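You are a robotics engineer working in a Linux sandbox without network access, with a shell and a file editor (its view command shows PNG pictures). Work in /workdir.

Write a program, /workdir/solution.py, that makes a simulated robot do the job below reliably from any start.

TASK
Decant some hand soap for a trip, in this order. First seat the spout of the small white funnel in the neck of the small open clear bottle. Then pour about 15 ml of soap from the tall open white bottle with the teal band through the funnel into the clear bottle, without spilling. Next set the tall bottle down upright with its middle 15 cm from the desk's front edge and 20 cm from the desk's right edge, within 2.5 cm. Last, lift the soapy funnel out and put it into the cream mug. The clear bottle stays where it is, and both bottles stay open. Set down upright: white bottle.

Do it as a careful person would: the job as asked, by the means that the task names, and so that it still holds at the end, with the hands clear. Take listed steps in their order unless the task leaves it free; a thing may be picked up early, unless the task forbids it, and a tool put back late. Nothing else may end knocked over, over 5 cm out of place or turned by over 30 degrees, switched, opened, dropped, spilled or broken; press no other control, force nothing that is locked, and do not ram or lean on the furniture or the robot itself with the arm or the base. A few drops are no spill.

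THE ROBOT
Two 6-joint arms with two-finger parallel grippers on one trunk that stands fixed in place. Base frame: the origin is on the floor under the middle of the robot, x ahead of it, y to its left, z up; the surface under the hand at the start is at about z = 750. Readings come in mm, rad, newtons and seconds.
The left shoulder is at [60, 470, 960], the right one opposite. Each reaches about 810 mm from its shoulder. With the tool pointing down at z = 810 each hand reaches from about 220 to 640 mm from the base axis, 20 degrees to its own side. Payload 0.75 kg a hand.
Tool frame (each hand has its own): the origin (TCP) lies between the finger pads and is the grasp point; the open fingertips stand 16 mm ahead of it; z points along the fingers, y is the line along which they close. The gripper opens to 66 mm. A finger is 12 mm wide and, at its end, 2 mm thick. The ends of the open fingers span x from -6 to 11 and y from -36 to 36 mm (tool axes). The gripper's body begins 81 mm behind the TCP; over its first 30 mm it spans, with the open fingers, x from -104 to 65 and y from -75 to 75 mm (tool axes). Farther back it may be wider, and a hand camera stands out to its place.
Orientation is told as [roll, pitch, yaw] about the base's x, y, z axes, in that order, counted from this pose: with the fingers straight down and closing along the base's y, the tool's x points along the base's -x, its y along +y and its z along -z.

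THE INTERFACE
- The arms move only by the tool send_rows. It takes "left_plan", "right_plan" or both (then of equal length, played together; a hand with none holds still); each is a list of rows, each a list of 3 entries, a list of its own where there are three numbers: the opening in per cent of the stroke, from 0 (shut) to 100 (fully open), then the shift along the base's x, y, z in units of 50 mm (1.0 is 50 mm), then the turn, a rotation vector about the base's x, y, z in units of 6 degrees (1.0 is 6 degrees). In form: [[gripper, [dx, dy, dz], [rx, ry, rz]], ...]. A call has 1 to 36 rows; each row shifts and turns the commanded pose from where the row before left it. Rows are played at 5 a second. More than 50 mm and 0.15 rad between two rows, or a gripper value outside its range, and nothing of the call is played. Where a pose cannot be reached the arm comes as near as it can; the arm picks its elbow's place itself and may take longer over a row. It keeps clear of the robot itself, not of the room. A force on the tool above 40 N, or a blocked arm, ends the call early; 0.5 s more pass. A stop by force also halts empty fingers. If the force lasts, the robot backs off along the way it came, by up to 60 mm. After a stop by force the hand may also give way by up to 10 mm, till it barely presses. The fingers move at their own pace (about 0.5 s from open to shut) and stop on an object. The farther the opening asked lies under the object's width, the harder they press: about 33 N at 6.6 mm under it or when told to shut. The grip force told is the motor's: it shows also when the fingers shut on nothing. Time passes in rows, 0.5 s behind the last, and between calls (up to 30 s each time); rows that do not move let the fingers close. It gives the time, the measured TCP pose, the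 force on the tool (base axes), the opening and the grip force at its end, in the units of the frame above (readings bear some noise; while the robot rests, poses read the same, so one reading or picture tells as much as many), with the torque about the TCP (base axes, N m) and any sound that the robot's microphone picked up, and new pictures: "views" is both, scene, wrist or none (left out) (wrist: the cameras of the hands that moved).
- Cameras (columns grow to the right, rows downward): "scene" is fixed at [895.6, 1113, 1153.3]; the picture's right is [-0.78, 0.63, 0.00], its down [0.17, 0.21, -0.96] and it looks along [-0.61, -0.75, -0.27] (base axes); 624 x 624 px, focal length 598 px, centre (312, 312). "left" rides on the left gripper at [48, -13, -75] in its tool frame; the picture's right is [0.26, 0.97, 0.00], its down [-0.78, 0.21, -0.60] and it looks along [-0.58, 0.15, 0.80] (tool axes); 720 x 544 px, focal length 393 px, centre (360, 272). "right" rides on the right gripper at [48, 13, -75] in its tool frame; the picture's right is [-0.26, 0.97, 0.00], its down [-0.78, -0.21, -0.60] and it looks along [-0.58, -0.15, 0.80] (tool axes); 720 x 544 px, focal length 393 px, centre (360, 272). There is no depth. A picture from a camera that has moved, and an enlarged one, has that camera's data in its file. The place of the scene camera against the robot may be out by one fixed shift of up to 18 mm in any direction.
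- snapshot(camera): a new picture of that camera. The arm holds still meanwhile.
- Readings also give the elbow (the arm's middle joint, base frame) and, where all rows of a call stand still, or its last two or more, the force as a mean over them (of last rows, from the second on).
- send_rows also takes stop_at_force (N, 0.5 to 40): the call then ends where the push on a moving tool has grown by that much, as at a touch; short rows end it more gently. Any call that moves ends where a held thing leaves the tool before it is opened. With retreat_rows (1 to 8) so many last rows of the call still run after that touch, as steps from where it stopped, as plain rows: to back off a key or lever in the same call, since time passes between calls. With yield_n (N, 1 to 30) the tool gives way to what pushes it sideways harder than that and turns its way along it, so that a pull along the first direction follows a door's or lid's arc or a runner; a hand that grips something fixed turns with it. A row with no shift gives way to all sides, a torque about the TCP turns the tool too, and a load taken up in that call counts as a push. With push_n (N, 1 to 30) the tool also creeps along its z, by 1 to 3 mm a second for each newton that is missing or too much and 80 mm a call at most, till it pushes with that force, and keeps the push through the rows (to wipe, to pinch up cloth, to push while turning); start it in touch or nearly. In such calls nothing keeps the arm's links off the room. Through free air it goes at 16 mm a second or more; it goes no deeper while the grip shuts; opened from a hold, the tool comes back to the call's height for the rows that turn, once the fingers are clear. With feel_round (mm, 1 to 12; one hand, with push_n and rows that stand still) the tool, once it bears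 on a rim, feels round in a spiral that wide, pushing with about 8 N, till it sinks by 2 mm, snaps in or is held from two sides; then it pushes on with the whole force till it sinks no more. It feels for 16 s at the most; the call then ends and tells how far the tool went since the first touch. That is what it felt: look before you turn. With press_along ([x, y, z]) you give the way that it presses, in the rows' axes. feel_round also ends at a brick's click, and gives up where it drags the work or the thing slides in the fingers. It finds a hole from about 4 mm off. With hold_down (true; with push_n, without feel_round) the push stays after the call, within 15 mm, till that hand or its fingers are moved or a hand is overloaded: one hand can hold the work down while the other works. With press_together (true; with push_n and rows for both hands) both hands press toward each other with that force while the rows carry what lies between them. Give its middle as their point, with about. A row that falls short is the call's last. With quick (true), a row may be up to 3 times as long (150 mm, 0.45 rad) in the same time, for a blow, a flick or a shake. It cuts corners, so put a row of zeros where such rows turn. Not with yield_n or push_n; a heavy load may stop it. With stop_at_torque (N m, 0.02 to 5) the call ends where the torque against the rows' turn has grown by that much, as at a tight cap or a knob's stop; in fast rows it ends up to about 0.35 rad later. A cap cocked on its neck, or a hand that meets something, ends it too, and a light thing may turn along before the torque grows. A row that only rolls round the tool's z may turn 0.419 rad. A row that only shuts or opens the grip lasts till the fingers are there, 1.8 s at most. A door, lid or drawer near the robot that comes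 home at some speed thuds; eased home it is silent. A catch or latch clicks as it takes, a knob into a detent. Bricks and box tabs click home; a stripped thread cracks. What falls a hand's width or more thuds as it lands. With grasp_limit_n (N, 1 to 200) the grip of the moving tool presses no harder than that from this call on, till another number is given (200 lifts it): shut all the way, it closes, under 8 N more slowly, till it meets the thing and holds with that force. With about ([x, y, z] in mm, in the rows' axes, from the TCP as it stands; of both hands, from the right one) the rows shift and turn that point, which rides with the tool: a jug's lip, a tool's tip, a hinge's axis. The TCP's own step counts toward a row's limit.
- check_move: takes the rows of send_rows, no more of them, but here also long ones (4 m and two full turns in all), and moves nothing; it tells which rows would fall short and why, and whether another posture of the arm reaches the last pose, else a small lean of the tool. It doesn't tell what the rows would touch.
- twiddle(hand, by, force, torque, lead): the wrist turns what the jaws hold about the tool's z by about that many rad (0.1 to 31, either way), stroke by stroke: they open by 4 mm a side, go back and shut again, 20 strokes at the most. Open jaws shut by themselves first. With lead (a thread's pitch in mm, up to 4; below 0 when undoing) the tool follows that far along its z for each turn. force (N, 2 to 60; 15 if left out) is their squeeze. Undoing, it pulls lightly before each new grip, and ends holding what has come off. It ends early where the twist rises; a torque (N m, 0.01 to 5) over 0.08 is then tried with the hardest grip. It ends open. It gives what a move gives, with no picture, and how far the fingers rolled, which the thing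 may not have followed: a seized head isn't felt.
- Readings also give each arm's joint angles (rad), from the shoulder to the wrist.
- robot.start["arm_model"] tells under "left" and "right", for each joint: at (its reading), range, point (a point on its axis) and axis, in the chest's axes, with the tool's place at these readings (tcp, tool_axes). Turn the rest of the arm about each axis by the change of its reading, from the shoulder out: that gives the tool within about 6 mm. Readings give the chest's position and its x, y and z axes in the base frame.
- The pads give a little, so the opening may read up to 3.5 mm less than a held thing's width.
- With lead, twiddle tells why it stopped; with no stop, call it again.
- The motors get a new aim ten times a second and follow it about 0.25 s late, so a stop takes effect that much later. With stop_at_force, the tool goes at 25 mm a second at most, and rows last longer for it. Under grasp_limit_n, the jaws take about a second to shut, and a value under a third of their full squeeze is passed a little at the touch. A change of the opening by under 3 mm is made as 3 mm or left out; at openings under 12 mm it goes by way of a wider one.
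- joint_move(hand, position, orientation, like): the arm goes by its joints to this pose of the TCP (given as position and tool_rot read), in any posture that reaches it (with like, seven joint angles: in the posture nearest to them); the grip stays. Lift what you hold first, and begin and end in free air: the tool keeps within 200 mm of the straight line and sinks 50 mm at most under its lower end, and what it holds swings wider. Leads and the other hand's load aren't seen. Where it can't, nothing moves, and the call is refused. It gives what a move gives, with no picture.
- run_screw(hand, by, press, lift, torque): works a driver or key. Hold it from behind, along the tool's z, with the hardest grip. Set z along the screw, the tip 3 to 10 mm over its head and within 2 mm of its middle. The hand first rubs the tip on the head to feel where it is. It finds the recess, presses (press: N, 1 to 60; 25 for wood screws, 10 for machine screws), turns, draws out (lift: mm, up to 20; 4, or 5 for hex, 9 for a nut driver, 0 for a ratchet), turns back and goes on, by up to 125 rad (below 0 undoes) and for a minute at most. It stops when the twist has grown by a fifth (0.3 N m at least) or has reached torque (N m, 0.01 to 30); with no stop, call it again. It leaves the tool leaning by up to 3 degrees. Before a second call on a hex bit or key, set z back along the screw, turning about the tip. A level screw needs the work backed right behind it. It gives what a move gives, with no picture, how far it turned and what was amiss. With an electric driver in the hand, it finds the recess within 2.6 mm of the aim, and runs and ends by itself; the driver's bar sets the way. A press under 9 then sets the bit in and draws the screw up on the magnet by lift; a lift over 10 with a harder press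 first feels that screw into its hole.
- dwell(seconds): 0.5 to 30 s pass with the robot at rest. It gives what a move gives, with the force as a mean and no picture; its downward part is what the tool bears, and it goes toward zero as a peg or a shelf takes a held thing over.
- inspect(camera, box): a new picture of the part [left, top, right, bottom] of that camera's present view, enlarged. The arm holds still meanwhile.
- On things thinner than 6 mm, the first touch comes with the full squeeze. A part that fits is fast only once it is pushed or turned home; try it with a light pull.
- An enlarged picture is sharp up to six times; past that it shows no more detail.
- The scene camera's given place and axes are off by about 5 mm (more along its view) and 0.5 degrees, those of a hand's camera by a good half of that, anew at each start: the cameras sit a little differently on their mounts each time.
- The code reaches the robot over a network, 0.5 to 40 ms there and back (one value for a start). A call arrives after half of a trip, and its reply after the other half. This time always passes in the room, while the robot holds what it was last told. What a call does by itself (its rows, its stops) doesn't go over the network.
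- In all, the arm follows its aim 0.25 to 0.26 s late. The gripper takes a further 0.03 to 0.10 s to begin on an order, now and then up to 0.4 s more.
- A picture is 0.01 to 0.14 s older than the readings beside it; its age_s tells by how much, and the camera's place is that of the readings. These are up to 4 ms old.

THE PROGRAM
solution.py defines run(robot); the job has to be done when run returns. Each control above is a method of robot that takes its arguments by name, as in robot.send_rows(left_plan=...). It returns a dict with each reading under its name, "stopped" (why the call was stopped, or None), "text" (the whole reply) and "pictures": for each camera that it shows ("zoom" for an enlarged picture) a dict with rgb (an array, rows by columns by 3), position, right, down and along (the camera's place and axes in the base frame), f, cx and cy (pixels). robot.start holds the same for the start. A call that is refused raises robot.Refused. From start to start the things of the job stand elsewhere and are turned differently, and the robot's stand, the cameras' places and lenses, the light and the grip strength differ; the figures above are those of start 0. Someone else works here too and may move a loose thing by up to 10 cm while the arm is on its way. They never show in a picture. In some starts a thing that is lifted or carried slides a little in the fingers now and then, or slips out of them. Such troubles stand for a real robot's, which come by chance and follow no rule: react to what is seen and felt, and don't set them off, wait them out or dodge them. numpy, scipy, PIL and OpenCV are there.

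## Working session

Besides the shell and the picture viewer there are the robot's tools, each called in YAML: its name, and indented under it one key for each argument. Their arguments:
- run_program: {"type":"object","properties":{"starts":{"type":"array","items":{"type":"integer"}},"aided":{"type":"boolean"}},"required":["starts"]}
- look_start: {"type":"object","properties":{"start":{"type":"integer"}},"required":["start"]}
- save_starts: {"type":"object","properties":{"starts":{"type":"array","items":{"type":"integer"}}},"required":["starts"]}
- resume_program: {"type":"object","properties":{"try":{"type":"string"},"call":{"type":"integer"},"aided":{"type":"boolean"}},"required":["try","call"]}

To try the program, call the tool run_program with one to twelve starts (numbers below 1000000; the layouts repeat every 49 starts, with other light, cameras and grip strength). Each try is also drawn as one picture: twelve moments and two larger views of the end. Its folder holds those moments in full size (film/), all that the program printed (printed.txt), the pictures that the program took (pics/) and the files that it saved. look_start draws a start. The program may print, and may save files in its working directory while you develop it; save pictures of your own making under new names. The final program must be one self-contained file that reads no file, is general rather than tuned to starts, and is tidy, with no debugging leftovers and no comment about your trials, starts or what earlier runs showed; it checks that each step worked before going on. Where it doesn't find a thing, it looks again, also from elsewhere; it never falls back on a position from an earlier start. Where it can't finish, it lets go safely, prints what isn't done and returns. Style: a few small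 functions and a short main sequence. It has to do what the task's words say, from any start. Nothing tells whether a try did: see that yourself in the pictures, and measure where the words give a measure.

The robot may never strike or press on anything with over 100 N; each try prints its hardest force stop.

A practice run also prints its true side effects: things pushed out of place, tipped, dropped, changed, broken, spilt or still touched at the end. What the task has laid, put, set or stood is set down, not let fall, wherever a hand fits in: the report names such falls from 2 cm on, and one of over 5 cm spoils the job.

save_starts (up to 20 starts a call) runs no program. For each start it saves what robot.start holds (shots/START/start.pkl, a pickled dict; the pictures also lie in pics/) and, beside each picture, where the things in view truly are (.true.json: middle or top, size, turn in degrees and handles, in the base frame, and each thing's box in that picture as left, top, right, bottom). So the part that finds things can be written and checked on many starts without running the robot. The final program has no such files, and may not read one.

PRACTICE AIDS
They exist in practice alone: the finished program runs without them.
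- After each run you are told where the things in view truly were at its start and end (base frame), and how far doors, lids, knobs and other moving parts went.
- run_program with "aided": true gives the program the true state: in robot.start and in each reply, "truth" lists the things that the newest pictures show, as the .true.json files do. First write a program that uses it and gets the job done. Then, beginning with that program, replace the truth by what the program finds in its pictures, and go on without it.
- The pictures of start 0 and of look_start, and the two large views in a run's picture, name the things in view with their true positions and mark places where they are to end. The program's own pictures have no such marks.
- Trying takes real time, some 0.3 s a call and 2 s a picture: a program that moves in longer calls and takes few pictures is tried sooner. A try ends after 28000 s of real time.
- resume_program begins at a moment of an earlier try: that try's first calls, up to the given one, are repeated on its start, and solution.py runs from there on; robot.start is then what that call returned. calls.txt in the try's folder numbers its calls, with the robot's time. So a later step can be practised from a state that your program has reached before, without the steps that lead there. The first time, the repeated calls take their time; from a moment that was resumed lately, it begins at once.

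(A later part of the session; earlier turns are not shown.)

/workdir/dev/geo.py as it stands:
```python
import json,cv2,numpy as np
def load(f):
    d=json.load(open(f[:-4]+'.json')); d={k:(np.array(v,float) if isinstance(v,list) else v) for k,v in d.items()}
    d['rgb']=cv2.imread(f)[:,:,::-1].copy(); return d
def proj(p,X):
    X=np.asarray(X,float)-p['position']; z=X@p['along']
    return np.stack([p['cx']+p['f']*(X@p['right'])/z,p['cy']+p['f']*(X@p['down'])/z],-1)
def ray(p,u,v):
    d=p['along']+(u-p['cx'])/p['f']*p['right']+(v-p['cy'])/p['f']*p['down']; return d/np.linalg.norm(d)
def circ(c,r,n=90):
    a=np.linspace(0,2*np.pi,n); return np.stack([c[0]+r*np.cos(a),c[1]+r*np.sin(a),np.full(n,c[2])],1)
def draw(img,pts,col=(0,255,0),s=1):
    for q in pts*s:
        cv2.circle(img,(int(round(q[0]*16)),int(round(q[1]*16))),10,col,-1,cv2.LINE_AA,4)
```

View /workdir/runs/005_start1/film.png

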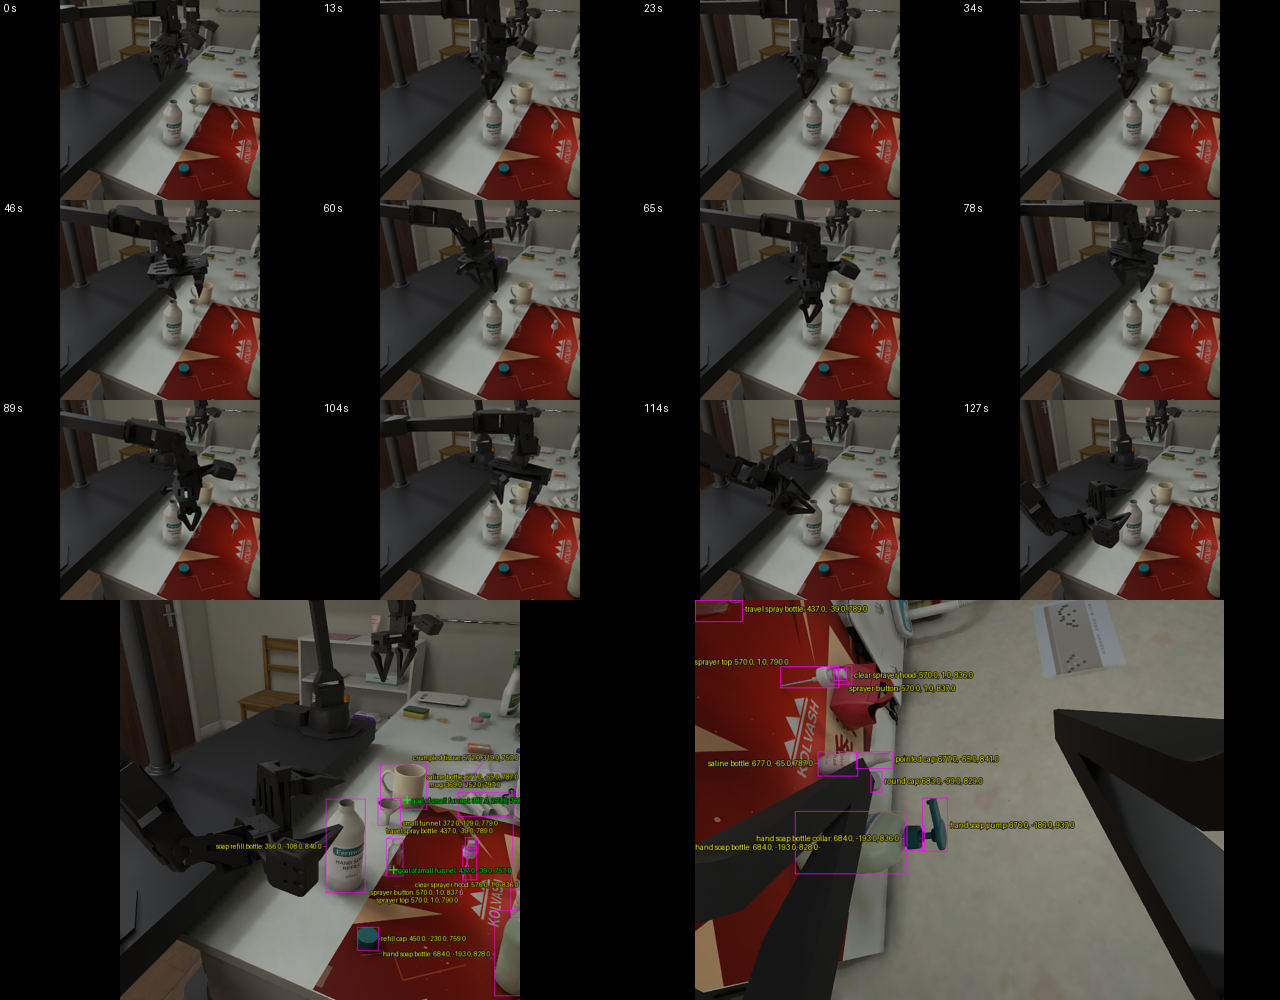

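```bash
cd /workdir; cat > dev/kin.py <<'E'
import numpy as np,pickle
from scipy.spatial.transform import Rotation as Rot
def rv(v): return Rot.from_rotvec(v).as_matrix()
def rlog(R): return Rot.from_matrix(R).as_rotvec()
J6=[0,1,3,4,5,6]
class Kin:
    def __init__(s,start,hand):
        m=start['arm_model'][hand]; c=np.array(start['chest position'])
        s.at=np.array(m['at'])[J6]; s.pt=np.array(m['point'])[J6]+c; s.ax=np.array(m['axis'])[J6]; s.ax/=np.linalg.norm(s.ax,axis=1)[:,None]
        s.tcp=np.array(m['tcp'])+c; s.R0=Rot.from_matrix(np.array(m['tool_axes']).T).as_matrix(); s.range=np.array(m['range'])[J6]
    def fk(s,q):
        R=np.eye(3); t=np.zeros(3); A=[];P=[]
        for i in range(6):
            A.append(R@s.ax[i]); P.append(R@s.pt[i]+t)
            Ri=rv(s.ax[i]*(q[i]-s.at[i])); t=t+R@(s.pt[i]-Ri@s.pt[i]); R=R@Ri
        p=R@s.tcp+t; A=np.array(A);P=np.array(P)
        return p,R@s.R0,np.vstack([np.cross(A,p-P).T,A.T]),P
    def ik(s,p,R,q):
        q=np.array(q,float)
        for it in range(50):
            p1,R1,J,_=s.fk(q); e=np.r_[p-p1,200*rlog(R@R1.T)]; J=J*np.r_[1,1,1,200,200,200][:,None]
            d=np.linalg.solve(J.T@J+1.0*np.eye(6),J.T@e); q+=d*min(1,0.3/max(1e-9,np.abs(d).max()))
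            if np.abs(d).max()<1e-6: break
        return q
E
cat > dev/t3.py <<'E'
import sys; sys.path.insert(0,'dev')
from kin import *
np.set_printoptions(precision=1,suppress=True,linewidth=200)
st=pickle.load(open('shots/1/start.pkl','rb')); K=Kin(st,'right')
L=[l for l in pickle.load(open('runs/005_start1/log.pkl','rb')) if l['hand']=='right']
qp=None
for l in L[:76]:
    q=l['q'][J6]; p,R,J,_=K.fk(q)
    qm=K.ik(l['p'],l['R'],q); qc=K.ik(l['cp'],l['cR'],q)
    tau=J.T@np.r_[l['f']/1000,l['tq']]
    print('fk err',p-l['p'],'dq cmd',(qc-qp)*1000 if qp is not None else None,' q-qc',(qm-qc)*1000,'tau',tau*10); qp=qc
E
python3 dev/t3.py | cut -c1-170 | awk 'NR<20 || NR>45'
```

```text
fk err [ 0.4  0.3 -0. ] dq cmd None  q-qc [-7.6 16.5  0.1 13.9  7.9 -4.4] tau [  1.1   1.4 -48.7  -0.2 -33.7   0.2]
fk err [-0.2  0.2 -0.1] dq cmd [ 0. -0.  0. -0. -0.  0.]  q-qc [-10.1  16.2   1.9  13.8   6.5  -8.9] tau [  2.3  -1.7 -51.6   0.3 -34.4   0.1]
fk err [ 0.3  0.5 -0.1] dq cmd [ 0. -0.  0. -0. -0.  0.]  q-qc [-10.2  15.7   2.5  13.8   6.4  -8.9] tau [  0.7   1.7 -48.3  -0.2 -33.3   0.4]
fk err [ 0.4  0.1 -0.2] dq cmd [-3.   5.5 -7.3 -0.   1.8 -3. ]  q-qc [-8.7  7.9 12.  14.7  3.6 -7.5] tau [ 0.5 20.  12.3 -0.3 -1.   0.4]
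fk err [0.2 0.2 0.4] dq cmd [-3.   5.5 -7.4 -0.   1.9 -3. ]  q-qc [-5.8  1.6 12.7 13.8  1.3 -2.6] tau [ 0.8 25.6 33.1  0.1  8.4  0.5]
fk err [ 0.1 -0.1  0. ] dq cmd [-2.9  5.5 -7.5 -0.   1.9 -2.9]  q-qc [-6.6 -3.3  6.2 14.7  2.6 -3.4] tau [ 1.1 19.5 39.8 -0.5 15.5  0.6]
fk err [ 0.1 -0.  -0.7] dq cmd [-2.9  5.6 -7.5 -0.   2.  -2.9]  q-qc [-6.7 -8.5  6.5 14.1  2.5 -3.4] tau [ 5.8 14.3 44.2  1.9 22.3  0.3]
fk err [-0.  -0.2 -0.3] dq cmd [-2.9  5.6 -7.6 -0.   2.  -2.9]  q-qc [ -7.4 -13.3   5.4  13.5   2.5  -4. ] tau [ 1.4 15.1 50.4 -0.4 26.4  0.5]
fk err [0.6 0.1 0.3] dq cmd [-2.9  5.6 -7.7 -0.   2.  -2.9]  q-qc [ -5.2 -12.8   5.1  13.5   2.3  -1.8] tau [ 4.3 15.1 51.4  0.8 27.2  0.3]
fk err [ 0.5 -0.   0.2] dq cmd [ 2.9 -5.6  7.7  0.  -2.   2.9]  q-qc [-9.  -6.8 -3.4 15.5  4.6 -5.6] tau [-2.9 -2.3  7.6 -2.3  5.4 -0.1]
fk err [ 0.8 -0.1  0.1] dq cmd [ 2.9 -5.6  7.6  0.  -2.   2.9]  q-qc [-9.3 -1.8 -8.5 13.7  6.9 -7.9] tau [ -1.2 -13.  -29.   -1.5 -14.3  -0.4]
fk err [ 0.3  0.4 -0. ] dq cmd [ 2.9 -5.6  7.5  0.  -2.   2.9]  q-qc [-10.3   4.3 -12.1  14.2   9.3  -9. ] tau [ -0.  -16.7 -35.3  -0.8 -15.3  -0.2]
fk err [ 0.2  0.1 -0.5] dq cmd [ 2.9 -5.5  7.5  0.  -1.9  2.9]  q-qc [-10.1   9.3  -9.4  15.2  10.6  -8.8] tau [ -7.8  -9.2 -41.2  -4.8 -22.9  -0.4]
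fk err [ 0.2  0.2 -0.5] dq cmd [ 3.  -5.5  7.4  0.  -1.9  3. ]  q-qc [ -8.8  15.3 -10.4  13.9  11.7  -7.5] tau [ -1.7  -7.1 -44.4  -1.1 -26.   -0.2]
fk err [0.1 0.1 0.1] dq cmd [ 3.  -5.5  7.3  0.  -1.8  3. ]  q-qc [ -8.8  19.4 -11.5  14.2  11.6  -9.5] tau [ -1.9  -4.3 -46.4  -1.2 -28.9  -0.1]
fk err [ 0.7 -0.1  0.1] dq cmd [ 3.  -5.5  7.3  0.  -1.8  3. ]  q-qc [-10.7  23.5 -12.2  14.8  13.2 -11.4] tau [ -4.9  -4.5 -54.2  -3.1 -35.8  -0.3]
fk err [0.1 0.2 0.4] dq cmd [ 3.  -5.4  7.2  0.  -1.8  3. ]  q-qc [ -9.4  23.5 -13.5  14.9  14.4 -10.1] tau [ -0.8  -1.5 -52.8  -0.8 -36.2  -0.7]
fk err [0.1 0.2 0.4] dq cmd [-0.  -0.2 -6.4  0.   6.6  0. ]  q-qc [ -9.4  23.8  -7.1  14.9   7.8 -10.1] tau [  0.4  14.8 -19.8   0.  -25.9  -0.1]
fk err [0.  0.2 0. ] dq cmd [-0.  -0.2 -6.4  0.   6.6  0. ]  q-qc [ -8.8  23.7  -1.6  13.6   8.5 -10.4] tau [  2.6  26.5   9.6   0.3 -10.9  -0.2]
fk err [0.2 0.1 0.1] dq cmd [ -49.3 -103.9  346.2 -222.5 -646.5  969.6]  q-qc [ -4.2  14.3   1.1   5.9  -0.2 -17.1] tau [  1.4   2.  -47.1  -2.5 -27.7   0.3]
fk err [0.  0.2 0. ] dq cmd [  -52.3    65.3  -184.4   448.8   124.3 -2316.7]  q-qc [-11.8  -1.1 -16.3  12.1  41.1  -4.7] tau [ 6.4  8.1 48.4 -3.1 27.5  0. ]
fk err [-0.3  0.3 -0.6] dq cmd [ -84.3 -100.    98.  -302.3  -85.7 1446.3]  q-qc [ -7.6  16.3  -5.4  24.8   7.6 -31. ] tau [  2.7  12.2 -25.1   1.2 -23.6   0.1]
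fk err [ 0.   0.2 -0.3] dq cmd [203.4  16.   79.4 -62.2  93.3 420.8]  q-qc [ -8.5  -1.5  -6.2  12.6   6.7 -19.5] tau [  1.7  -5.7 -33.9  -0.3 -22.2   0.2]
fk err [ 0.1 -0.3 -0. ] dq cmd [ -196.5    73.1  -284.1   327.    227.9 -1033. ]  q-qc [-12.6  -9.1  -0.   18.5  20.5 -12.8] tau [10.5 13.7 53.4 -2.1 29.5 -0.1]
fk err [ 0.4 -0.2  0.1] dq cmd [  46.8  107.6    6.7 -128.8  -21.1 -180.3]  q-qc [-14.2  -8.6  -8.1  23.   30.4 -16.6] tau [ 2.9 -3.1 17.7  1.8 17.2  0.6]
fk err [ 0.2 -0.2  0.5] dq cmd [ 186.9    5.  -161.8 -110.5  113.   542.7]  q-qc [-12.  -12.7   5.9  23.   11.6 -19.2] tau [-3.8 -3.1 24.4 -0.4 21.3  0.1]
fk err [ 0.4 -0.   0.3] dq cmd [-148.7  111.8  -68.4   25.2  246.7 -198.5]  q-qc [ -7.9 -11.4   2.9  20.    9.5  -3.8] tau [ 0.6 10.  49.2  1.7 30.   0.2]
fk err [0.2 0.1 0.2] dq cmd [ 287.8 -380.4  497.  -236.  -618.3  170.3]  q-qc [-16.2  16.8 -12.   38.7  18.6 -40.7] tau [  4.7   2.8 -47.5  -1.9 -29.1   0.2]
fk err [0.4 0.6 0. ] dq cmd [-298.3  246.4 -318.7  240.7  572.5 -895.5]  q-qc [-14.1  -3.8 -13.6  23.6  33.6 -18.5] tau [-0.5 14.1 52.8  0.9 27.   0.5]
fk err [0.5 0.3 0.2] dq cmd [  -7.8    6.    63.2   20.3 -125.  1044.9]  q-qc [-12.6  -7.5  -4.7  14.7  15.1 -16. ] tau [ -1.4 -11.5 -20.5  -0.1  -6.4  -0.4]
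fk err [-0.1  0.   0.3] dq cmd [ 272.1  -59.4   51.3 -156.9 -237.9 1087.2]  q-qc [ -5.7   7.1  10.7   3.2   4.  -14.7] tau [ 1.7 16.2 -4.9  1.3 -8.3  0.2]
fk err [ 0.1  0.  -0.2] dq cmd [ -85.5   55.6 -102.8  107.1   16.6 -301.6]  q-qc [ -2.7 -21.7  15.5   1.    0.4  -5.1] tau [-0.4 13.7 54.2  0.4 30.7 -0. ]
fk err [ 0.2 -0.5 -0.3] dq cmd [-207.4  104.5 -211.2   70.4  183.1 -577.4]  q-qc [ -3.7 -16.6  11.9   7.9  -1.2  -6.1] tau [ 6.3 16.3 54.8  1.6 33.3  0.3]
fk err [ 0.4 -0.4  0.1] dq cmd [ 168.1  132.9 -196.5  -70.9  416.3 -294.9]  q-qc [-12.9  -7.1  -4.6  17.   10.1  -6.4] tau [-4.3 11.4 44.6 -1.1 28.7  0.5]
fk err [ 0.1 -0.  -0.2] dq cmd [ -136.   -212.    562.4   369.1 -1037.5    71.9]  q-qc [ -8.3  23.1  -2.3  21.2  12.9 -20.9] tau [ -4.2   6.5 -49.    2.5 -30.1  -0.7]
fk err [ 0.3  0.1 -0.3] dq cmd [ 199.8  -36.8 -234.9 -295.1  650.  -601.5]  q-qc [-15.8  30.   -7.5  22.6  20.6 -15.2] tau [-2.7 34.2 21.4 -0.4 -4.3  0.6]
fk err [-0.1 -0.2  0.2] dq cmd [-107.8  230.6 -213.4  -21.6   13.4 1117.2]  q-qc [ -0.3 -19.9  16.    6.9  -0.4  -9. ] tau [ 1.6 20.7 62.7  0.9 38.8 -0. ]
fk err [0.3 0.1 0.3] dq cmd [ 191.7 -414.4  535.9 -236.8 -287.  -568.1]  q-qc [-14.4  16.4 -10.2  26.4  19.3 -23.5] tau [  5.6   0.3 -49.1  -0.9 -30.6   0.6]
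fk err [0.  0.6 0.2] dq cmd [-194.    88.7 -141.9   27.6  -87.3 -160.3]  q-qc [-10.5  -9.1  -6.7  28.8  23.8 -32.9] tau [-3.9  1.5 31.   2.4 23.9  0.7]
fk err [ 0.2  0.  -0.3] dq cmd [ -32.7  150.2 -279.4  204.4  595.5 -289.3]  q-qc [-12.1  -8.6  -4.3  16.3  20.1 -12.9] tau [ 4.5 16.2 52.4  0.7 27.9  0.3]
fk err [0.1 0.1 0.3] dq cmd [-120.9  -27.6  227.7  -10.8 -485.2  558.5]  q-qc [-11.1  18.8 -11.2  21.7  17.7 -24.6] tau [  2.8  -7.5 -47.    2.1 -27.8   0.4]
fk err [ 0.1  0.2 -0.2] dq cmd [  85.3  -82.6  124.4   -1.3 -244.4   80.2]  q-qc [-14.4  22.9 -10.8  25.4  18.4 -27.6] tau [ -4.5   0.5 -50.8  -0.5 -30.9   0.3]
fk err [ 0.1  0.3 -0.1] dq cmd [ -113.6    -4.2   -40.3   153.5    34.7 -1006.2]  q-qc [-13.7  21.9 -11.6  25.   34.9 -23. ] tau [ 4.  28.7 32.1 -2.   8.5 -0.3]
fk err [ 0.4  0.2 -0. ] dq cmd [ 234.8  174.9 -210.  -116.8  398.4 1042.9]  q-qc [ -9.3 -20.1  13.3   9.7   4.  -10.4] tau [-1.7 17.4 55.9 -2.3 31.1 -0.8]
fk err [-0.   0.5 -0. ] dq cmd [ -42.7 -178.5  235.2  -24.    64.4  -67.3]  q-qc [ -7.9  17.7 -12.   16.8  11.7  -6.8] tau [  0.2   2.9 -48.    2.  -38.3   0.3]
fk err [-0.1  0.4  0.2] dq cmd [-192.3  204.4 -439.8  -13.1  143.9  -56.1]  q-qc [ -7.4 -16.5  10.3  14.3   2.6 -10.1] tau [ 3.  17.5 54.9  1.4 33.5  0.4]
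fk err [-0.1  0.1 -0. ] dq cmd [ 241.1  107.9 -148.3   22.4  134.5  629.2]  q-qc [ -5.6 -16.7  17.2   2.   -5.2  -7.4] tau [-3.  21.  59.3 -2.8 37.2 -0.2]
fk err [ 0.2  0.3 -0.1] dq cmd [ -155.5    -8.6    99.7    -0.9  -128.9 -1704.9]  q-qc [ -7.6   0.5 -33.1  18.   46.9  -6.4] tau [ -0.8 -24.1 -11.7   1.2   5.7   0.4]
fk err [-0.  -0.1 -0.6] dq cmd [ -37.9 -246.7  391.6  313.4 -594.   658.2]  q-qc [-12.8  29.7 -14.8  13.7  28.2 -19.7] tau [-14.    5.8 -46.8  -0.6 -32.6  -1.2]
fk err [-0.   0.4 -0.2] dq cmd [  57.5   -4.4  -57.8 -319.6  523.8  288.9]  q-qc [-16.   17.3  -4.5  18.3  12.8 -25. ] tau [-3.5 29.  30.3 -0.9  3.8 -0.1]
```

```bash
cd /workdir; cat > dev/t4.py <<'E'
import sys; sys.path.insert(0,'dev')
from geo import *; from mont import mont
np.set_printoptions(precision=1,suppress=True,linewidth=200)
def onz(p,u,v,z): d=ray(p,u,v); return p['position']+d*(z-p['position'][2])/d[2]
def tri(obs):
    A=np.zeros((3,3));b=np.zeros(3)
    for p,u,v in obs:
        d=ray(p,u,v);M=np.eye(3)-np.outer(d,d);A+=M;b+=M@p['position']
    return np.linalg.solve(A,b)
p0=load('shots/0/pics/000_scene.png');p4=load('shots/4/pics/000_scene.png');p2=load('shots/2/pics/000_scene.png')
print(tri([(p0,468,365),(p4,333/.9,(925-561.6)/.9),(p2,(918-561.6)/.9,329/.9)]))
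print(tri([(p0,468,402),(p4,333/.9,(963-561.6)/.9),(p2,(918-561.6)/.9,364/.9)]))
print(onz(p0,139,254,833))
p=load('shots/0/pics/000_right.png'); print(onz(p,76,39,750))
p=load('shots/1/pics/000_scene.png'); print(onz(p,82/.9,470/.9,750))
E
python3 dev/t4.py; python3 - <<'E'
import sys; sys.path.insert(0,'/workdir/dev')
from kin import *
np.set_printoptions(precision=2,suppress=True,linewidth=200)
st=pickle.load(open('/workdir/shots/1/start.pkl','rb')); K=Kin(st,'right')
DOWN=np.diag([-1.,1.,-1.])
def tool(yaw=0,lean=0,roll=0):
    y,l,r=np.radians([yaw,lean,roll]); return rv([0,0,y])@rv([0,-l,0])@DOWN@rv([0,0,r])
for P in [(338,-133),(363,-198),(290,-250),(492,-137),(390,-150),(437,-95),(568,-5),(578,-137),(505,53)]:
    az=np.degrees(np.arctan2(P[1]+470,P[0]-60))
    for lean in (90,70):
        q=K.ik(np.array([*P,921.]),tool(az,lean),[np.radians(az),0,2.3,0,-0.7,0]); p,R,J,pts=K.fk(q)
        print(P,int(az),lean,q,'wrist',pts[4],'elbow',pts[2])
E
```

```text
[166.1 587.8 832.8]
[164.5 591.2 772.4]
[ 162.6 -642.9  833. ]
[ 245.5 -377.4  750. ]
[ 147.2 -346.2  750. ]
(338, -133) 50 90 [ 0.88  0.4   2.52  0.   -1.35 -0.  ] wrist [ 210.89 -287.04  921.06] elbow [ 168.81 -338.1  1213.7 ]
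(338, -133) 50 70 [ 0.88  0.13  2.48  0.   -0.7  -0.  ] wrist [ 218.57 -277.74  989.36] elbow [ 123.27 -393.34 1249.31]
(363, -198) 41 90 [ 0.73  0.37  2.63  0.   -1.43 -0.  ] wrist [ 214.37 -331.39  921.06] elbow [ 182.36 -360.15 1217.99]
(363, -198) 41 70 [ 0.73  0.07  2.59  0.   -0.74 -0.  ] wrist [ 223.34 -323.33  989.36] elbow [ 119.8  -416.34 1255.16]
(290, -250) 43 90 [ 0.76  0.37  2.92  0.   -1.73 -0.  ] wrist [ 145.66 -388.03  921.06] elbow [ 179.44 -355.7  1217.43]
(290, -250) 43 70 [ 0.76 -0.15  2.89  0.   -0.82 -0.  ] wrist [ 154.38 -379.69  989.36] elbow [  69.75 -460.71 1265.57]
(492, -137) 37 90 [ 0.66  0.54  2.11  0.   -1.08 -0.  ] wrist [ 333.81 -258.91  921.06] elbow [ 222.96 -344.38 1186.44]
(492, -137) 37 70 [ 0.66  0.37  2.07  0.   -0.52 -0.  ] wrist [ 343.36 -251.54  989.36] elbow [ 189.82 -369.94 1218.33]
(390, -150) 44 90 [ 0.77  0.42  2.44  0.   -1.29 -0.  ] wrist [ 246.61 -289.01  921.06] elbow [ 187.18 -346.67 1209.44]
(390, -150) 44 70 [ 0.77  0.18  2.4   0.   -0.66 -0.  ] wrist [ 255.27 -280.61  989.36] elbow [ 141.48 -391.01 1244.09]
(437, -95) 44 90 [ 0.78  0.52  2.17  0.   -1.12 -0.  ] wrist [ 295.39 -235.82  921.06] elbow [ 202.35 -328.41 1190.86]
(437, -95) 44 70 [ 0.78  0.34  2.12  0.   -0.54 -0.  ] wrist [ 303.94 -227.32  989.36] elbow [ 170.64 -359.96 1223.15]
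(568, -5) 42 90 [ 0.74  0.83  1.45  0.   -0.71 -0.  ] wrist [ 420.67 -139.83  921.06] elbow [ 253.47 -292.92 1117.6 ]
(568, -5) 42 70 [ 0.74  0.73  1.39  0.   -0.19 -0.  ] wrist [ 429.57 -131.68  989.36] elbow [ 240.11 -305.14 1144.4 ]
(578, -137) 32 90 [ 0.57  0.67  1.82  0.   -0.91 -0.  ] wrist [ 409.99 -244.97  921.06] elbow [ 255.8  -344.12 1158.58]
(578, -137) 32 70 [ 0.57  0.53  1.76  0.   -0.37 -0.  ] wrist [ 420.14 -238.45  989.36] elbow [ 231.27 -359.89 1188.36]
(505, 53) 49 90 [ 0.87  0.83  1.46  0.   -0.72 -0.  ] wrist [375.56 -99.09 921.06] elbow [ 229.44 -270.88 1118.94]
(505, 53) 49 70 [ 0.87  0.72  1.4   0.   -0.2  -0.  ] wrist [383.38 -89.9  989.36] elbow [ 217.52 -284.89 1145.85]
```

```bash
cd /workdir; cat > dev/t3.py <<'E'
import sys; sys.path.insert(0,'dev')
from kin import *
np.set_printoptions(precision=0,suppress=True,linewidth=200)
st=pickle.load(open('shots/1/start.pkl','rb')); K=Kin(st,'right')
print(st['right_tool_rot'],st['right_position'],st['left_tool_rot'])
DOWN=np.diag([-1.,1.,-1.])
R0=Rot.from_euler('xyz',st['right_tool_rot']).as_matrix()@DOWN
L=[l for l in pickle.load(open('runs/005_start1/log.pkl','rb')) if l['hand']=='right']
qp=None
for i,l in enumerate(L[:76]):
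    q=l['q'][J6]
    qm=K.ik(l['p'],l['R'],q); qc=K.ik(l['cp'],l['cR']@R0.T@DOWN,q)
    if i>44: print('dq cmd',(qc-qp)*1000 if qp is not None else None,'\t q-qc',(qm-qc)*1000)
    qp=qc
E
python3 dev/t3.py
```

```text
[-0.009, 0.005, 0.002] [332.8, -121.1, 1034.2] [0.01, 0.007, 0.0]
dq cmd [ -46. -105.  350. -232. -653.  975.] 	 q-qc [ -3.  19.  -8.   7.  14. -20.]
dq cmd [  -56.    74.  -199.   460.   148. -2327.] 	 q-qc [ -7.  -5. -11.   1.  32.   3.]
dq cmd [ -85. -107.  109. -301. -105. 1444.] 	 q-qc [ -3.  20. -11.  12.  17. -21.]
dq cmd [205.  14.  81. -69.  91. 427.] 	 q-qc [ -6.   4. -14.   7.  19. -16.]
dq cmd [ -199.    78.  -289.   334.   238. -1037.] 	 q-qc [-7. -8. -2.  6. 22. -5.]
dq cmd [  47.  109.    4. -129.  -18. -180.] 	 q-qc [-9. -9. -8. 11. 29. -9.]
dq cmd [ 187.    1. -157. -112.  106.  545.] 	 q-qc [ -8. -10.   1.  12.  18. -14.]
dq cmd [-149.  113.  -70.   24.  250. -196.] 	 q-qc [-3. -9.  0. 10. 13. -1.]
dq cmd [ 286. -381.  497. -231. -621.  161.] 	 q-qc [-10.  19. -14.  24.  24. -29.]
dq cmd [-297.  252. -325.  235.  584. -887.] 	 q-qc [ -9.  -7. -10.  15.  28. -16.]
dq cmd [  -7.   -1.   72.   20. -138. 1044.] 	 q-qc [ -8.  -4. -10.   6.  22. -12.]
dq cmd [ 277.  -62.   56. -167. -245. 1094.] 	 q-qc [ -6.  13.   1.   5.  18. -18.]
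dq cmd [ -87.   56. -102.  111.   16. -305.] 	 q-qc [ -2. -15.   5.  -1.  15.  -5.]
dq cmd [-210.  105. -213.   76.  186. -581.] 	 q-qc [ -0. -11.   3.  -0.  10.  -3.]
dq cmd [ 168.  134. -200.  -70.  420. -292.] 	 q-qc [ -9.  -3. -10.   8.  17.  -6.]
dq cmd [ -136.  -210.   564.   377. -1040.    57.] 	 q-qc [-5. 26. -9.  4. 22. -7.]
dq cmd [ 198.  -34. -242. -301.  659. -592.] 	 q-qc [-11.  30.  -7.  11.  20. -10.]
dq cmd [-105.  224. -202.  -28.   -1. 1121.] 	 q-qc [  2. -13.   5.   2.  13.  -8.]
dq cmd [ 188. -411.  528. -230. -280. -575.] 	 q-qc [ -9.  19. -13.  15.  26. -15.]
dq cmd [-194.   90. -143.   30.  -86. -162.] 	 q-qc [ -5.  -7.  -9.  15.  29. -23.]
dq cmd [ -32.  152. -281.  201.  599. -282.] 	 q-qc [ -7.  -8.  -5.   6.  21. -11.]
dq cmd [-120.  -31.  233.  -11. -493.  555.] 	 q-qc [ -7.  22. -17.  11.  26. -18.]
dq cmd [  85.  -82.  125.    1. -246.   77.] 	 q-qc [-10.  26. -17.  13.  28. -18.]
dq cmd [ -115.     1.   -49.   156.    49. -1008.] 	 q-qc [ -8.  20. -10.  10.  31. -11.]
dq cmd [ 237.  169. -201. -124.  385. 1051.] 	 q-qc [ -6. -15.   6.   2.  14.  -7.]
dq cmd [ -43. -178.  233.  -24.   66.  -67.] 	 q-qc [ -4.  22. -17.   9.  19.  -3.]
dq cmd [-192.  204. -438.  -13.  143.  -55.] 	 q-qc [ -4. -12.   3.   6.  11.  -8.]
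dq cmd [ 243.  104. -143.   17.  129.  632.] 	 q-qc [-4. -9.  5. -1.  9. -8.]
dq cmd [ -158.     3.    82.     5.  -108. -1708.] 	 q-qc [ -4.  -3. -28.   9.  41.  -4.]
dq cmd [ -39. -251.  401.  320. -604.  649.] 	 q-qc [ -8.  31. -19.  -2.  32.  -8.]
dq cmd [  58.   -7.  -58. -326.  521.  297.] 	 q-qc [-11.  21.  -9.   9.  19. -22.]
```

```bash
cd /workdir; python3 - <<'E'
import sys; sys.path.insert(0,'/workdir/dev')
from kin import *
np.set_printoptions(precision=2,suppress=True,linewidth=200)
st=pickle.load(open('/workdir/shots/1/start.pkl','rb')); K=Kin(st,'right')
DOWN=np.diag([-1.,1.,-1.])
def tool(yaw=0,lean=0,roll=0):
    y,l,r=np.radians([yaw,lean,roll]); return rv([0,0,y])@rv([0,-l,0])@DOWN@rv([0,0,r])
for P in [(338,-133),(363,-198),(290,-250),(290,-150),(492,-137),(437,-95),(568,-5),(578,-137),(505,53)]:
    az=np.degrees(np.arctan2(P[1]+470,P[0]-60))
    for yaw,lean in ((20,90),(20,78),(0,90)):
        q=K.ik(np.array([*P,921.]),tool(yaw,lean,180),[np.radians(az),0,2.3,0,-0.7,3.1]); p,R,J,pts=K.fk(q)
        print(P,int(az),yaw,lean,q,'wrist',pts[4].round(),'mount',(p+R@[-104,0,-130]).round())
E
```

```text
(338, -133) 50 20 90 [ 1.25  0.45  2.35  0.93 -1.36  2.87] wrist [ 150. -201.  921.] mount [ 216. -177.  817.]
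(338, -133) 50 20 78 [ 1.23  0.31  2.35  1.03 -1.08  2.72] wrist [ 154. -200.  962.] mount [ 198. -184.  846.]
(338, -133) 50 0 90 [ 1.34  0.54  2.11  1.37 -1.47  2.67] wrist [ 138. -133.  921.] mount [ 208. -133.  817.]
(363, -198) 41 20 90 [ 1.06  0.39  2.53  0.72 -1.41  3.  ] wrist [ 175. -266.  921.] mount [ 241. -242.  817.]
(363, -198) 41 20 78 [ 1.04  0.22  2.53  0.79 -1.07  2.86] wrist [ 179. -265.  962.] mount [ 223. -249.  846.]
(363, -198) 41 0 90 [ 1.21  0.46  2.33  1.23 -1.45  2.81] wrist [ 163. -198.  921.] mount [ 233. -198.  817.]
(290, -250) 43 20 90 [ 1.3   0.35  2.8   0.95 -1.58  3.15] wrist [ 102. -318.  921.] mount [ 168. -294.  817.]
(290, -250) 43 20 78 [ 1.28  0.09  2.8   0.99 -1.22  2.93] wrist [ 106. -317.  962.] mount [ 150. -301.  846.]
(290, -250) 43 0 90 [ 1.43  0.38  2.58  1.44 -1.55  2.96] wrist [  90. -250.  921.] mount [ 160. -250.  817.]
(290, -150) 54 20 90 [ 1.4   0.42  2.46  1.07 -1.44  2.91] wrist [ 102. -218.  921.] mount [ 168. -194.  817.]
(290, -150) 54 20 78 [ 1.39  0.25  2.46  1.16 -1.17  2.74] wrist [ 106. -217.  962.] mount [ 150. -201.  846.]
(290, -150) 54 0 90 [ 1.48  0.5   2.21  1.48 -1.53  2.72] wrist [  90. -150.  921.] mount [ 160. -150.  817.]
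(492, -137) 37 20 90 [ 0.83  0.57  2.06  0.54 -1.11  2.88] wrist [ 304. -205.  921.] mount [ 370. -181.  817.]
(492, -137) 37 20 78 [ 0.82  0.45  2.05  0.66 -0.81  2.76] wrist [ 308. -204.  962.] mount [ 352. -188.  846.]
(492, -137) 37 0 90 [ 0.96  0.65  1.86  1.06 -1.23  2.6 ] wrist [ 292. -137.  921.] mount [ 362. -137.  817.]
(437, -95) 44 20 90 [ 1.02  0.57  2.06  0.74 -1.17  2.8 ] wrist [ 249. -163.  921.] mount [ 315. -139.  817.]
(437, -95) 44 20 78 [ 1.01  0.45  2.05  0.88 -0.89  2.65] wrist [ 253. -162.  962.] mount [ 297. -146.  846.]
(437, -95) 44 0 90 [ 1.13  0.67  1.82  1.21 -1.31  2.54] wrist [237. -95. 921.] mount [307. -95. 817.]
(568, -5) 42 20 90 [ 0.89  0.89  1.33  0.78 -0.82  2.54] wrist [380. -73. 921.] mount [446. -49. 817.]
(568, -5) 42 20 78 [ 0.89  0.82  1.32  1.07 -0.61  2.28] wrist [384. -72. 962.] mount [428. -56. 846.]
(568, -5) 42 0 90 [ 0.99  1.05  0.99  1.28 -1.06  2.12] wrist [368.  -5. 921.] mount [438.  -5. 817.]
(578, -137) 32 20 90 [ 0.68  0.68  1.78  0.41 -0.94  2.89] wrist [ 390. -205.  921.] mount [ 456. -181.  817.]
(578, -137) 32 20 78 [ 0.67  0.59  1.77  0.54 -0.64  2.76] wrist [ 394. -204.  962.] mount [ 438. -188.  846.]
(578, -137) 32 0 90 [ 0.81  0.76  1.6   0.97 -1.07  2.53] wrist [ 378. -137.  921.] mount [ 448. -137.  817.]
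(505, 53) 49 20 90 [ 1.06  0.93  1.25  0.98 -0.9   2.39] wrist [317. -15. 921.] mount [383.   9. 817.]
(505, 53) 49 20 78 [ 1.05  0.86  1.24  1.27 -0.72  2.13] wrist [321. -14. 962.] mount [365.   2. 846.]
(505, 53) 49 0 90 [ 1.13  1.15  0.8   1.4  -1.16  1.98] wrist [305.  53. 921.] mount [375.  53. 817.]
```

```bash
cd /workdir; cat > dev/motion.py <<'E'
import numpy as np, pickle, json, time, cv2
from scipy.spatial.transform import Rotation as Rot
np.set_printoptions(precision=2,suppress=True,linewidth=200)
DOWN = np.diag([-1.0, 1.0, -1.0])
UP = np.array([0.0, 0.0, 1.0])
JOINTS = [0, 1, 3, 4, 5, 6]
PLAY = np.array([2.5, 14.0, 8.0, 3.0, 3.0, 3.0]) / 1000


def turn(v):
    return cv2.Rodrigues(np.asarray(v, float))[0]


def rotvec(R):
    return Rot.from_matrix(R).as_rotvec()


def tool(yaw, lean, roll=0.0):
    y, l, r = np.radians([yaw, lean, roll])
    return turn([0, 0, y]) @ turn([0, -l, 0]) @ DOWN @ turn([0, 0, r])


class Arm:
    def __init__(self, robot, hand):
        self.robot, self.hand = robot, hand
        model, chest = robot.start['arm_model'][hand], np.array(robot.start['chest position'])
        self.at = np.array(model['at'])[JOINTS]
        self.points = np.array(model['point'])[JOINTS] + chest
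        axes = np.array(model['axis'])[JOINTS]
        self.axes = axes / np.linalg.norm(axes, axis=1, keepdims=True)
        self.limits = np.array(model['range'])[JOINTS]
        self.tcp = np.array(model['tcp']) + chest
        self.tcp_axes = Rot.from_matrix(np.array(model['tool_axes']).T).as_matrix()
        self.read(robot.start)
        self.grip = 100.0 if self.opening > 60 else 0.0
        self.forget_aim()

    def fk(self, q):
        R, t, axes, points = np.eye(3), np.zeros(3), [], []
        for axis, point, angle in zip(self.axes, self.points, q - self.at):
            axes.append(R @ axis)
            points.append(R @ point + t)
            step = turn(axis * angle)
            t, R = t + R @ (point - step @ point), R @ step
        p = R @ self.tcp + t
        return p, R @ self.tcp_axes, np.vstack([np.cross(axes, p - points).T, 200 * np.array(axes).T])

    def ik(self, p, R, q):
        q = np.array(q, float)
        for _ in range(40):
            p1, R1, J = self.fk(q)
            step = np.linalg.solve(J.T @ J + 4 * np.eye(6), J.T @ np.r_[p - p1, 200 * rotvec(R @ R1.T)])
            q += step * min(1.0, 0.3 / (np.abs(step).max() + 1e-12))
            if np.abs(step).max() < 2e-5:
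                break
        return q

    def read(self, reply):
        h = self.hand
        self.reply = reply
        self.p = np.array(reply[h + '_position'], float)
        self.R = Rot.from_euler('xyz', reply[h + '_tool_rot']).as_matrix() @ DOWN
        self.q = self.ik(self.p, self.R, np.array(reply[h + '_joint angles'])[JOINTS])
        self.force = np.array(reply[h + '_ft_force'])
        self.opening, self.squeeze = reply[h + '_opening'], reply[h + '_finger_force']

    def forget_aim(self):
        self.aim, self.slack = self.q.copy(), np.zeros(6)

    def play(self, aims, rest=0, **options):
        p0, R0, _ = self.fk(self.aim)
        rows = []
        for q in aims:
            p1, R1, _ = self.fk(q)
            shift, spin = p1 - p0, rotvec(R1 @ R0.T)
            n = int(max(np.linalg.norm(shift) / 49, np.linalg.norm(spin) / 0.148)) + 1
            rows += [[self.grip, (shift / 50 / n).tolist(), (np.degrees(spin) / 6 / n).tolist()]] * n
            p0, R0 = p1, R1
        rows += [[self.grip, [0, 0, 0], [0, 0, 0]]] * rest
        for i in range(0, len(rows), 36):
            reply = self.robot.send_rows(**{self.hand + '_plan': rows[i:i + 36]}, **options)
            self.read(reply)
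            if reply['stopped']:
                print('STOPPED', reply['stopped'])
                self.forget_aim()
                return reply
        if len(aims):
            self.aim = aims[-1]
        return reply

    def follow(self, poses, rest=0, **options):
        q, slack, bias, aims = self.q, self.slack, self.aim - self.q - self.slack, []
        q_start, aim_start, slack_start = self.q, self.aim, self.slack
        for p, R in poses:
            q_next = self.ik(p, R, q)
            step = q_next - q
            slack = np.clip(slack + PLAY * step / 0.0006, -PLAY, PLAY)
            aims.append(q_next + bias + slack)
            q = q_next
        reply = self.play(aims, rest, **options)
        if not reply['stopped']:
            self.slack = slack
        return reply

    def line(self, p, R, speed=30.0, spin=0.11):
        shift, angle = np.asarray(p, float) - self.p, rotvec(R @ self.R.T)
        n = int(max(np.linalg.norm(shift) / speed, np.linalg.norm(angle) / spin)) + 1
        return [(self.p + shift * s, turn(angle * s) @ self.R) for s in np.arange(1, n + 1) / n]

    def move(self, p, R, tol=None, speed=30.0, spin=0.11, rest=0, **options):
        reply = self.follow(self.line(p, R, speed, spin), rest, **options)
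        for k in range(5 if tol else 0):
            e=(np.linalg.norm(p - self.p), np.linalg.norm(rotvec(R @ self.R.T)))
            if DEBUG: print('   settle',k,self.p-p,np.degrees(e[1]).round(2), ((self.q-self.ik(p,R,self.q))*1000).round(1))
            if reply['stopped'] or (e[0] < tol and e[1] < tol / 80):
                break
            reply = self.follow([(p, R)])
        return reply

    def set_grip(self, mm, **options):
        self.grip = float(np.clip(mm / 0.66, 0, 100))
        return self.play([], 2, **options)

    def swing(self, p, R, seed):
        q = self.ik(p, R, seed)
        reply = self.robot.joint_move(hand=self.hand, position=list(map(float, p)),
                                      orientation=Rot.from_matrix(R @ DOWN).as_euler('xyz').tolist(),
                                      like=np.insert(q, 2, 0).tolist())
        self.read(reply)
        self.aim, self.slack = self.ik(p, R, self.q), np.zeros(6)
        return reply

    def show(s,tag=''):
        print(tag,s.hand,'t',s.reply['time_s'],'p',s.p,'z',s.R[:,2],'q',s.q,'f',s.force,'tq',s.reply[s.hand+'_ft_torque'],'op',s.opening,s.squeeze)
DEBUG=False
def thing(r,name):
    for t in r['truth']:
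        if t['name']==name: return t
def look_at(arm,target,dist,yaw,elev):
    "tool pose whose camera looks at target"
    s=1 if arm.hand=='left' else -1
    cam=np.array([48,-13*s,-75.]); C=np.array([[0.26*s,0.97,0],[-0.78,0.21*s,-0.6],[-0.58,0.15*s,0.8]]).T; C=Rot.from_matrix(C).as_matrix()
    R=tool(yaw,90-elev-35.5); return np.asarray(target)-dist*(R@C[:,2])-R@cam,R
E
cat > dev/e2.py <<'E'
def run(robot):
    global DEBUG
    R=Arm(robot,'right'); L=Arm(robot,'left'); st=robot.start
    B=np.array(thing(st,'soap refill bottle')['centre']); B[2]=750
    DEBUG=True
    L.move(*look_at(L,B+[0,0,150],260,-75,25),tol=1); L.show()
    T=tool(20,80,180); fw=np.array([np.cos(.35),np.sin(.35),0])
    neck=B+[0,0,171.5]
    R.move(np.array([330,-230,1080.]),R.R)
    R.swing(neck-fw*50+[0,0,90],T,[1.1,.3,2.3,.9,-1,2.8]); R.show('swing'); print(R.reply['text'][-300:])
    R.move(neck-fw*60,T,tol=0.7); R.show('pre')
    robot.snapshot(camera='right'); robot.snapshot(camera='left')
    R.move(neck-T[:,2]*6,T,tol=0.7,speed=10); R.show('at')
    robot.snapshot(camera='right'); robot.snapshot(camera='left')
    R.set_grip(0); R.show('shut'); r=robot.snapshot(camera='right'); print(thing(r,'soap refill bottle'))
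    R.move(R.p+[0,0,20],T,tol=1,speed=5); R.show('lift'); r=robot.snapshot(camera='right'); print(thing(r,'soap refill bottle'))
    robot.snapshot(camera='left')
    DEBUG=False
    p=R.p.copy()
    for a in (15,30,45,55):
        R.move(p+[0,0,15],turn(-fw*np.radians(a))@T,tol=1.5,spin=0.05); R.show('tilt %d'%a); r=robot.snapshot(camera='right'); print(thing(r,'soap refill bottle'))
    robot.snapshot(camera='left')
    R.move(p+[0,0,10],T,tol=1.5,spin=0.05); R.show('back'); r=robot.snapshot(camera='right'); print(thing(r,'soap refill bottle'))
    R.move(p+[0,0,-22],T,tol=1.5,speed=5); R.show('down')
    R.set_grip(66)
    R.move(R.p-fw*60,T)
E
cat dev/motion.py dev/e2.py > solution.py
```

```text
(no output)
```

run_program:
  starts: [1]
  aided: true

```text
start 1: the program ran to its end; ended at 58 s after 66 calls; force stops 0; side effects: none; picture: runs/006_start1/film.png
truly, at the start (base frame, mm): small funnel middle [372.0, 129.0, 779.0], turned 49.0 degrees; travel spray bottle middle [437.0, -39.0, 789.0], turned -177.0 degrees; soap refill bottle middle [356.0, -108.0, 840.0], turned 47.0 degrees; desk front top [270.0, 280.0, 750.0], turned -90.0 degrees; mug middle [369.0, 252.0, 797.0], turned -177.0 degrees; refill cap middle [450.0, -230.0, 759.0], turned -90.0 degrees; clear sprayer hood middle [570.0, 1.0, 836.0], turned -90.0 degrees; sprayer button middle [570.0, 1.0, 837.0], slid to -0.0 (shut 0.0, open 4.0); sprayer top middle [570.0, 1.0, 790.0], turned -90.0 degrees; hand soap pump middle [676.0, -186.0, 937.0], slid to -0.0 (shut 0.0, open 13.0); hand soap bottle collar middle [684.0, -193.0, 836.0], turned -132.0 degrees; pointed cap middle [677.0, -65.0, 841.0], turned -90.0 degrees; right desk drawer middle [340.0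, -3.0, 649.0], slid to 0.0 (shut 0.0, open 350.0); round cap middle [683.0, -99.0, 829.0], turned -82.0 degrees; crumpled tissue middle [572.0, 319.0, 757.0], its own corners [[505.0, 332.0, 760.0], [558.0, 255.0, 758.0], [638.0, 299.0, 756.0], [603.0, 386.0, 755.0]], 74% lying open; hand soap bottle middle [684.0, -193.0, 828.0], turned -132.0 degrees
truly, at the end (base frame, mm): small funnel middle [372.0, 129.0, 779.0], turned 49.0 degrees; travel spray bottle middle [437.0, -39.0, 789.0], turned -177.0 degrees; soap refill bottle middle [354.0, -112.0, 840.0], turned 51.0 degrees; desk front top [270.0, 280.0, 750.0], turned -90.0 degrees; mug middle [369.0, 252.0, 797.0], turned -177.0 degrees; refill cap middle [450.0, -230.0, 759.0], turned -90.0 degrees; right desk drawer middle [340.0, -3.0, 649.0], slid to 0.0 (shut 0.0, open 350.0); clear sprayer hood middle [570.0, 1.0, 836.0], turned -90.0 degrees; sprayer button middle [570.0, 1.0, 837.0], slid to -0.0 (shut 0.0, open 4.0); sprayer top middle [570.0, 1.0, 790.0], turned -90.0 degrees; pointed cap middle [677.0, -65.0, 841.0], turned -90.0 degrees; hand soap bottle collar middle [684.0, -193.0, 836.0], turned -132.0 degrees; round cap middle [683.0, -99.0, 829.0], turned -82.0 degrees; hand soap bottle middle [684.0, -193.0, 828.0], turned -132.0 degrees; saline bottle middle [677.0, -65.0, 787.0], turned -90.0 degrees; cooling lotion bottle middle [683.0, -99.0, 788.0], turned -82.0 degrees
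truly, parts that move: sprayer button slides from 0 (shut) to 4 (open) mm: -0 at the start, -0 to -0 on the way, -0 at the end; hand soap pump slides from 0 (shut) to 13 (open) mm: -0 at the start, -0 to -0 on the way, -0 at the end; right desk drawer slides from 0 (shut) to 350 (open) mm: 0 at the start, 0 to 0 on the way, 0 at the end
tle', 'centre': [356.0, -108.0, 840.0], 'size': [70.0, 70.0, 180.0], 'yaw': 47.0, 'tilt': 0, 'foot_top_z': [750.0, 930.0]}
   settle 0 [ 2.   2.4 -7. ] 1.31 [  0.7  23.4 -19.9  20.8   4.3 -18.3]
   settle 1 [ 0.3 -0.3  1.4] 0.34 [-3.3 -6.3  3.2 -6.4  5.6  3.8]
   settle 2 [-1.5  0.5  1.5] 0.24 [ 3.5 -6.6  1.8  2.8  3.6 -2.9]
   settle 3 [ 0.8 -0.6  2.3] 0.14 [-3.6 -7.2  1.8 -3.4  3.7 -2.5]
   settle 4 [ 0.1 -0.3  2.4] 0.84 [-0.2 -3.5  1.8 -4.4 -6.  13. ]
lift right t 29.0 p [ 349.4 -110.7  940.7] z [ 0.93  0.33 -0.18] q [ 1.23  0.31  2.26  1.06 -1.06  2.63] f [ -2.3 -11.6   1.7] tq [0.05, -0.25, -0.02] op 27.3 33.0
{'name': 'soap refill bottle', 'centre': [356.0, -111.0, 857.0], 'size': [70.0, 70.0, 180.0], 'yaw': 47.0, 'tilt': 1, 'foot_top_z': [767.0, 948.0]}
tilt 15 right t 31.5 p [ 349.9 -111.1  955.2] z [ 0.94  0.29 -0.17] q [ 1.25  0.28  2.23  1.15 -1.07  2.29] f [  4.2  13.4 -12.4] tq [0.21, -0.25, -0.24] op 27.3 33.1
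{'name': 'soap refill bottle', 'centre': [363.0, -131.0, 875.0], 'size': [70.0, 70.0, 180.0], 'yaw': 46.0, 'tilt': 15, 'foot_top_z': [776.0, 974.0]}
tilt 30 right t 34.0 p [ 349.7 -111.3  955.9] z [ 0.96  0.25 -0.14] q [ 1.26  0.31  2.21  1.17 -1.13  2.04] f [ -4.6 -11.6   2.5] tq [0.22, -0.31, -0.08] op 27.3 32.9
{'name': 'soap refill bottle', 'centre': [370.0, -149.0, 884.0], 'size': [70.0, 70.0, 180.0], 'yaw': 44.0, 'tilt': 30, 'foot_top_z': [782.0, 985.0]}
tilt 45 right t 39.7 p [ 350.7 -110.9  957.9] z [ 0.97  0.22 -0.12] q [ 1.27  0.33  2.18  1.2  -1.17  1.77] f [-3.2 -9.9  0.8] tq [0.29, -0.33, -0.12] op 27.3 33.1
{'name': 'soap refill bottle', 'centre': [376.0, -165.0, 899.0], 'size': [70.0, 70.0, 180.0], 'yaw': 40.0, 'tilt': 45, 'foot_top_z': [802.0, 996.0]}
tilt 55 right t 41.8 p [ 349.5 -110.6  956.5] z [ 0.98  0.2  -0.1 ] q [ 1.28  0.35  2.17  1.21 -1.22  1.6 ] f [ -4.7 -11.7   1.5] tq [0.32, -0.31, -0.08] op 27.3 33.4
{'name': 'soap refill bottle', 'centre': [378.0, -174.0, 909.0], 'size': [70.0, 70.0, 180.0], 'yaw': 36.0, 'tilt': 55, 'foot_top_z': [819.0, 999.0]}
back right t 50.0 p [ 349.5 -109.9  950.6] z [ 0.93  0.34 -0.17] q [ 1.23  0.28  2.26  1.07 -1.05  2.62] f [-1.1 -3.1 -7.6] tq [-0.09, 0.29, 0.31] op 27.3 32.7
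{'name': 'soap refill bottle', 'centre': [356.0, -109.0, 868.0], 'size': [70.0, 70.0, 180.0], 'yaw': 47.0, 'tilt': 0, 'foot_top_z': [778.0, 958.0]}
down right t 55.7 p [ 349.9 -110.2  922.6] z [ 0.93  0.34 -0.16] q [ 1.23  0.37  2.26  1.01 -1.11  2.72] f [ 5.2  6.2 17.7] tq [0.49, -0.55, 0.01] op 27.3 32.9
```

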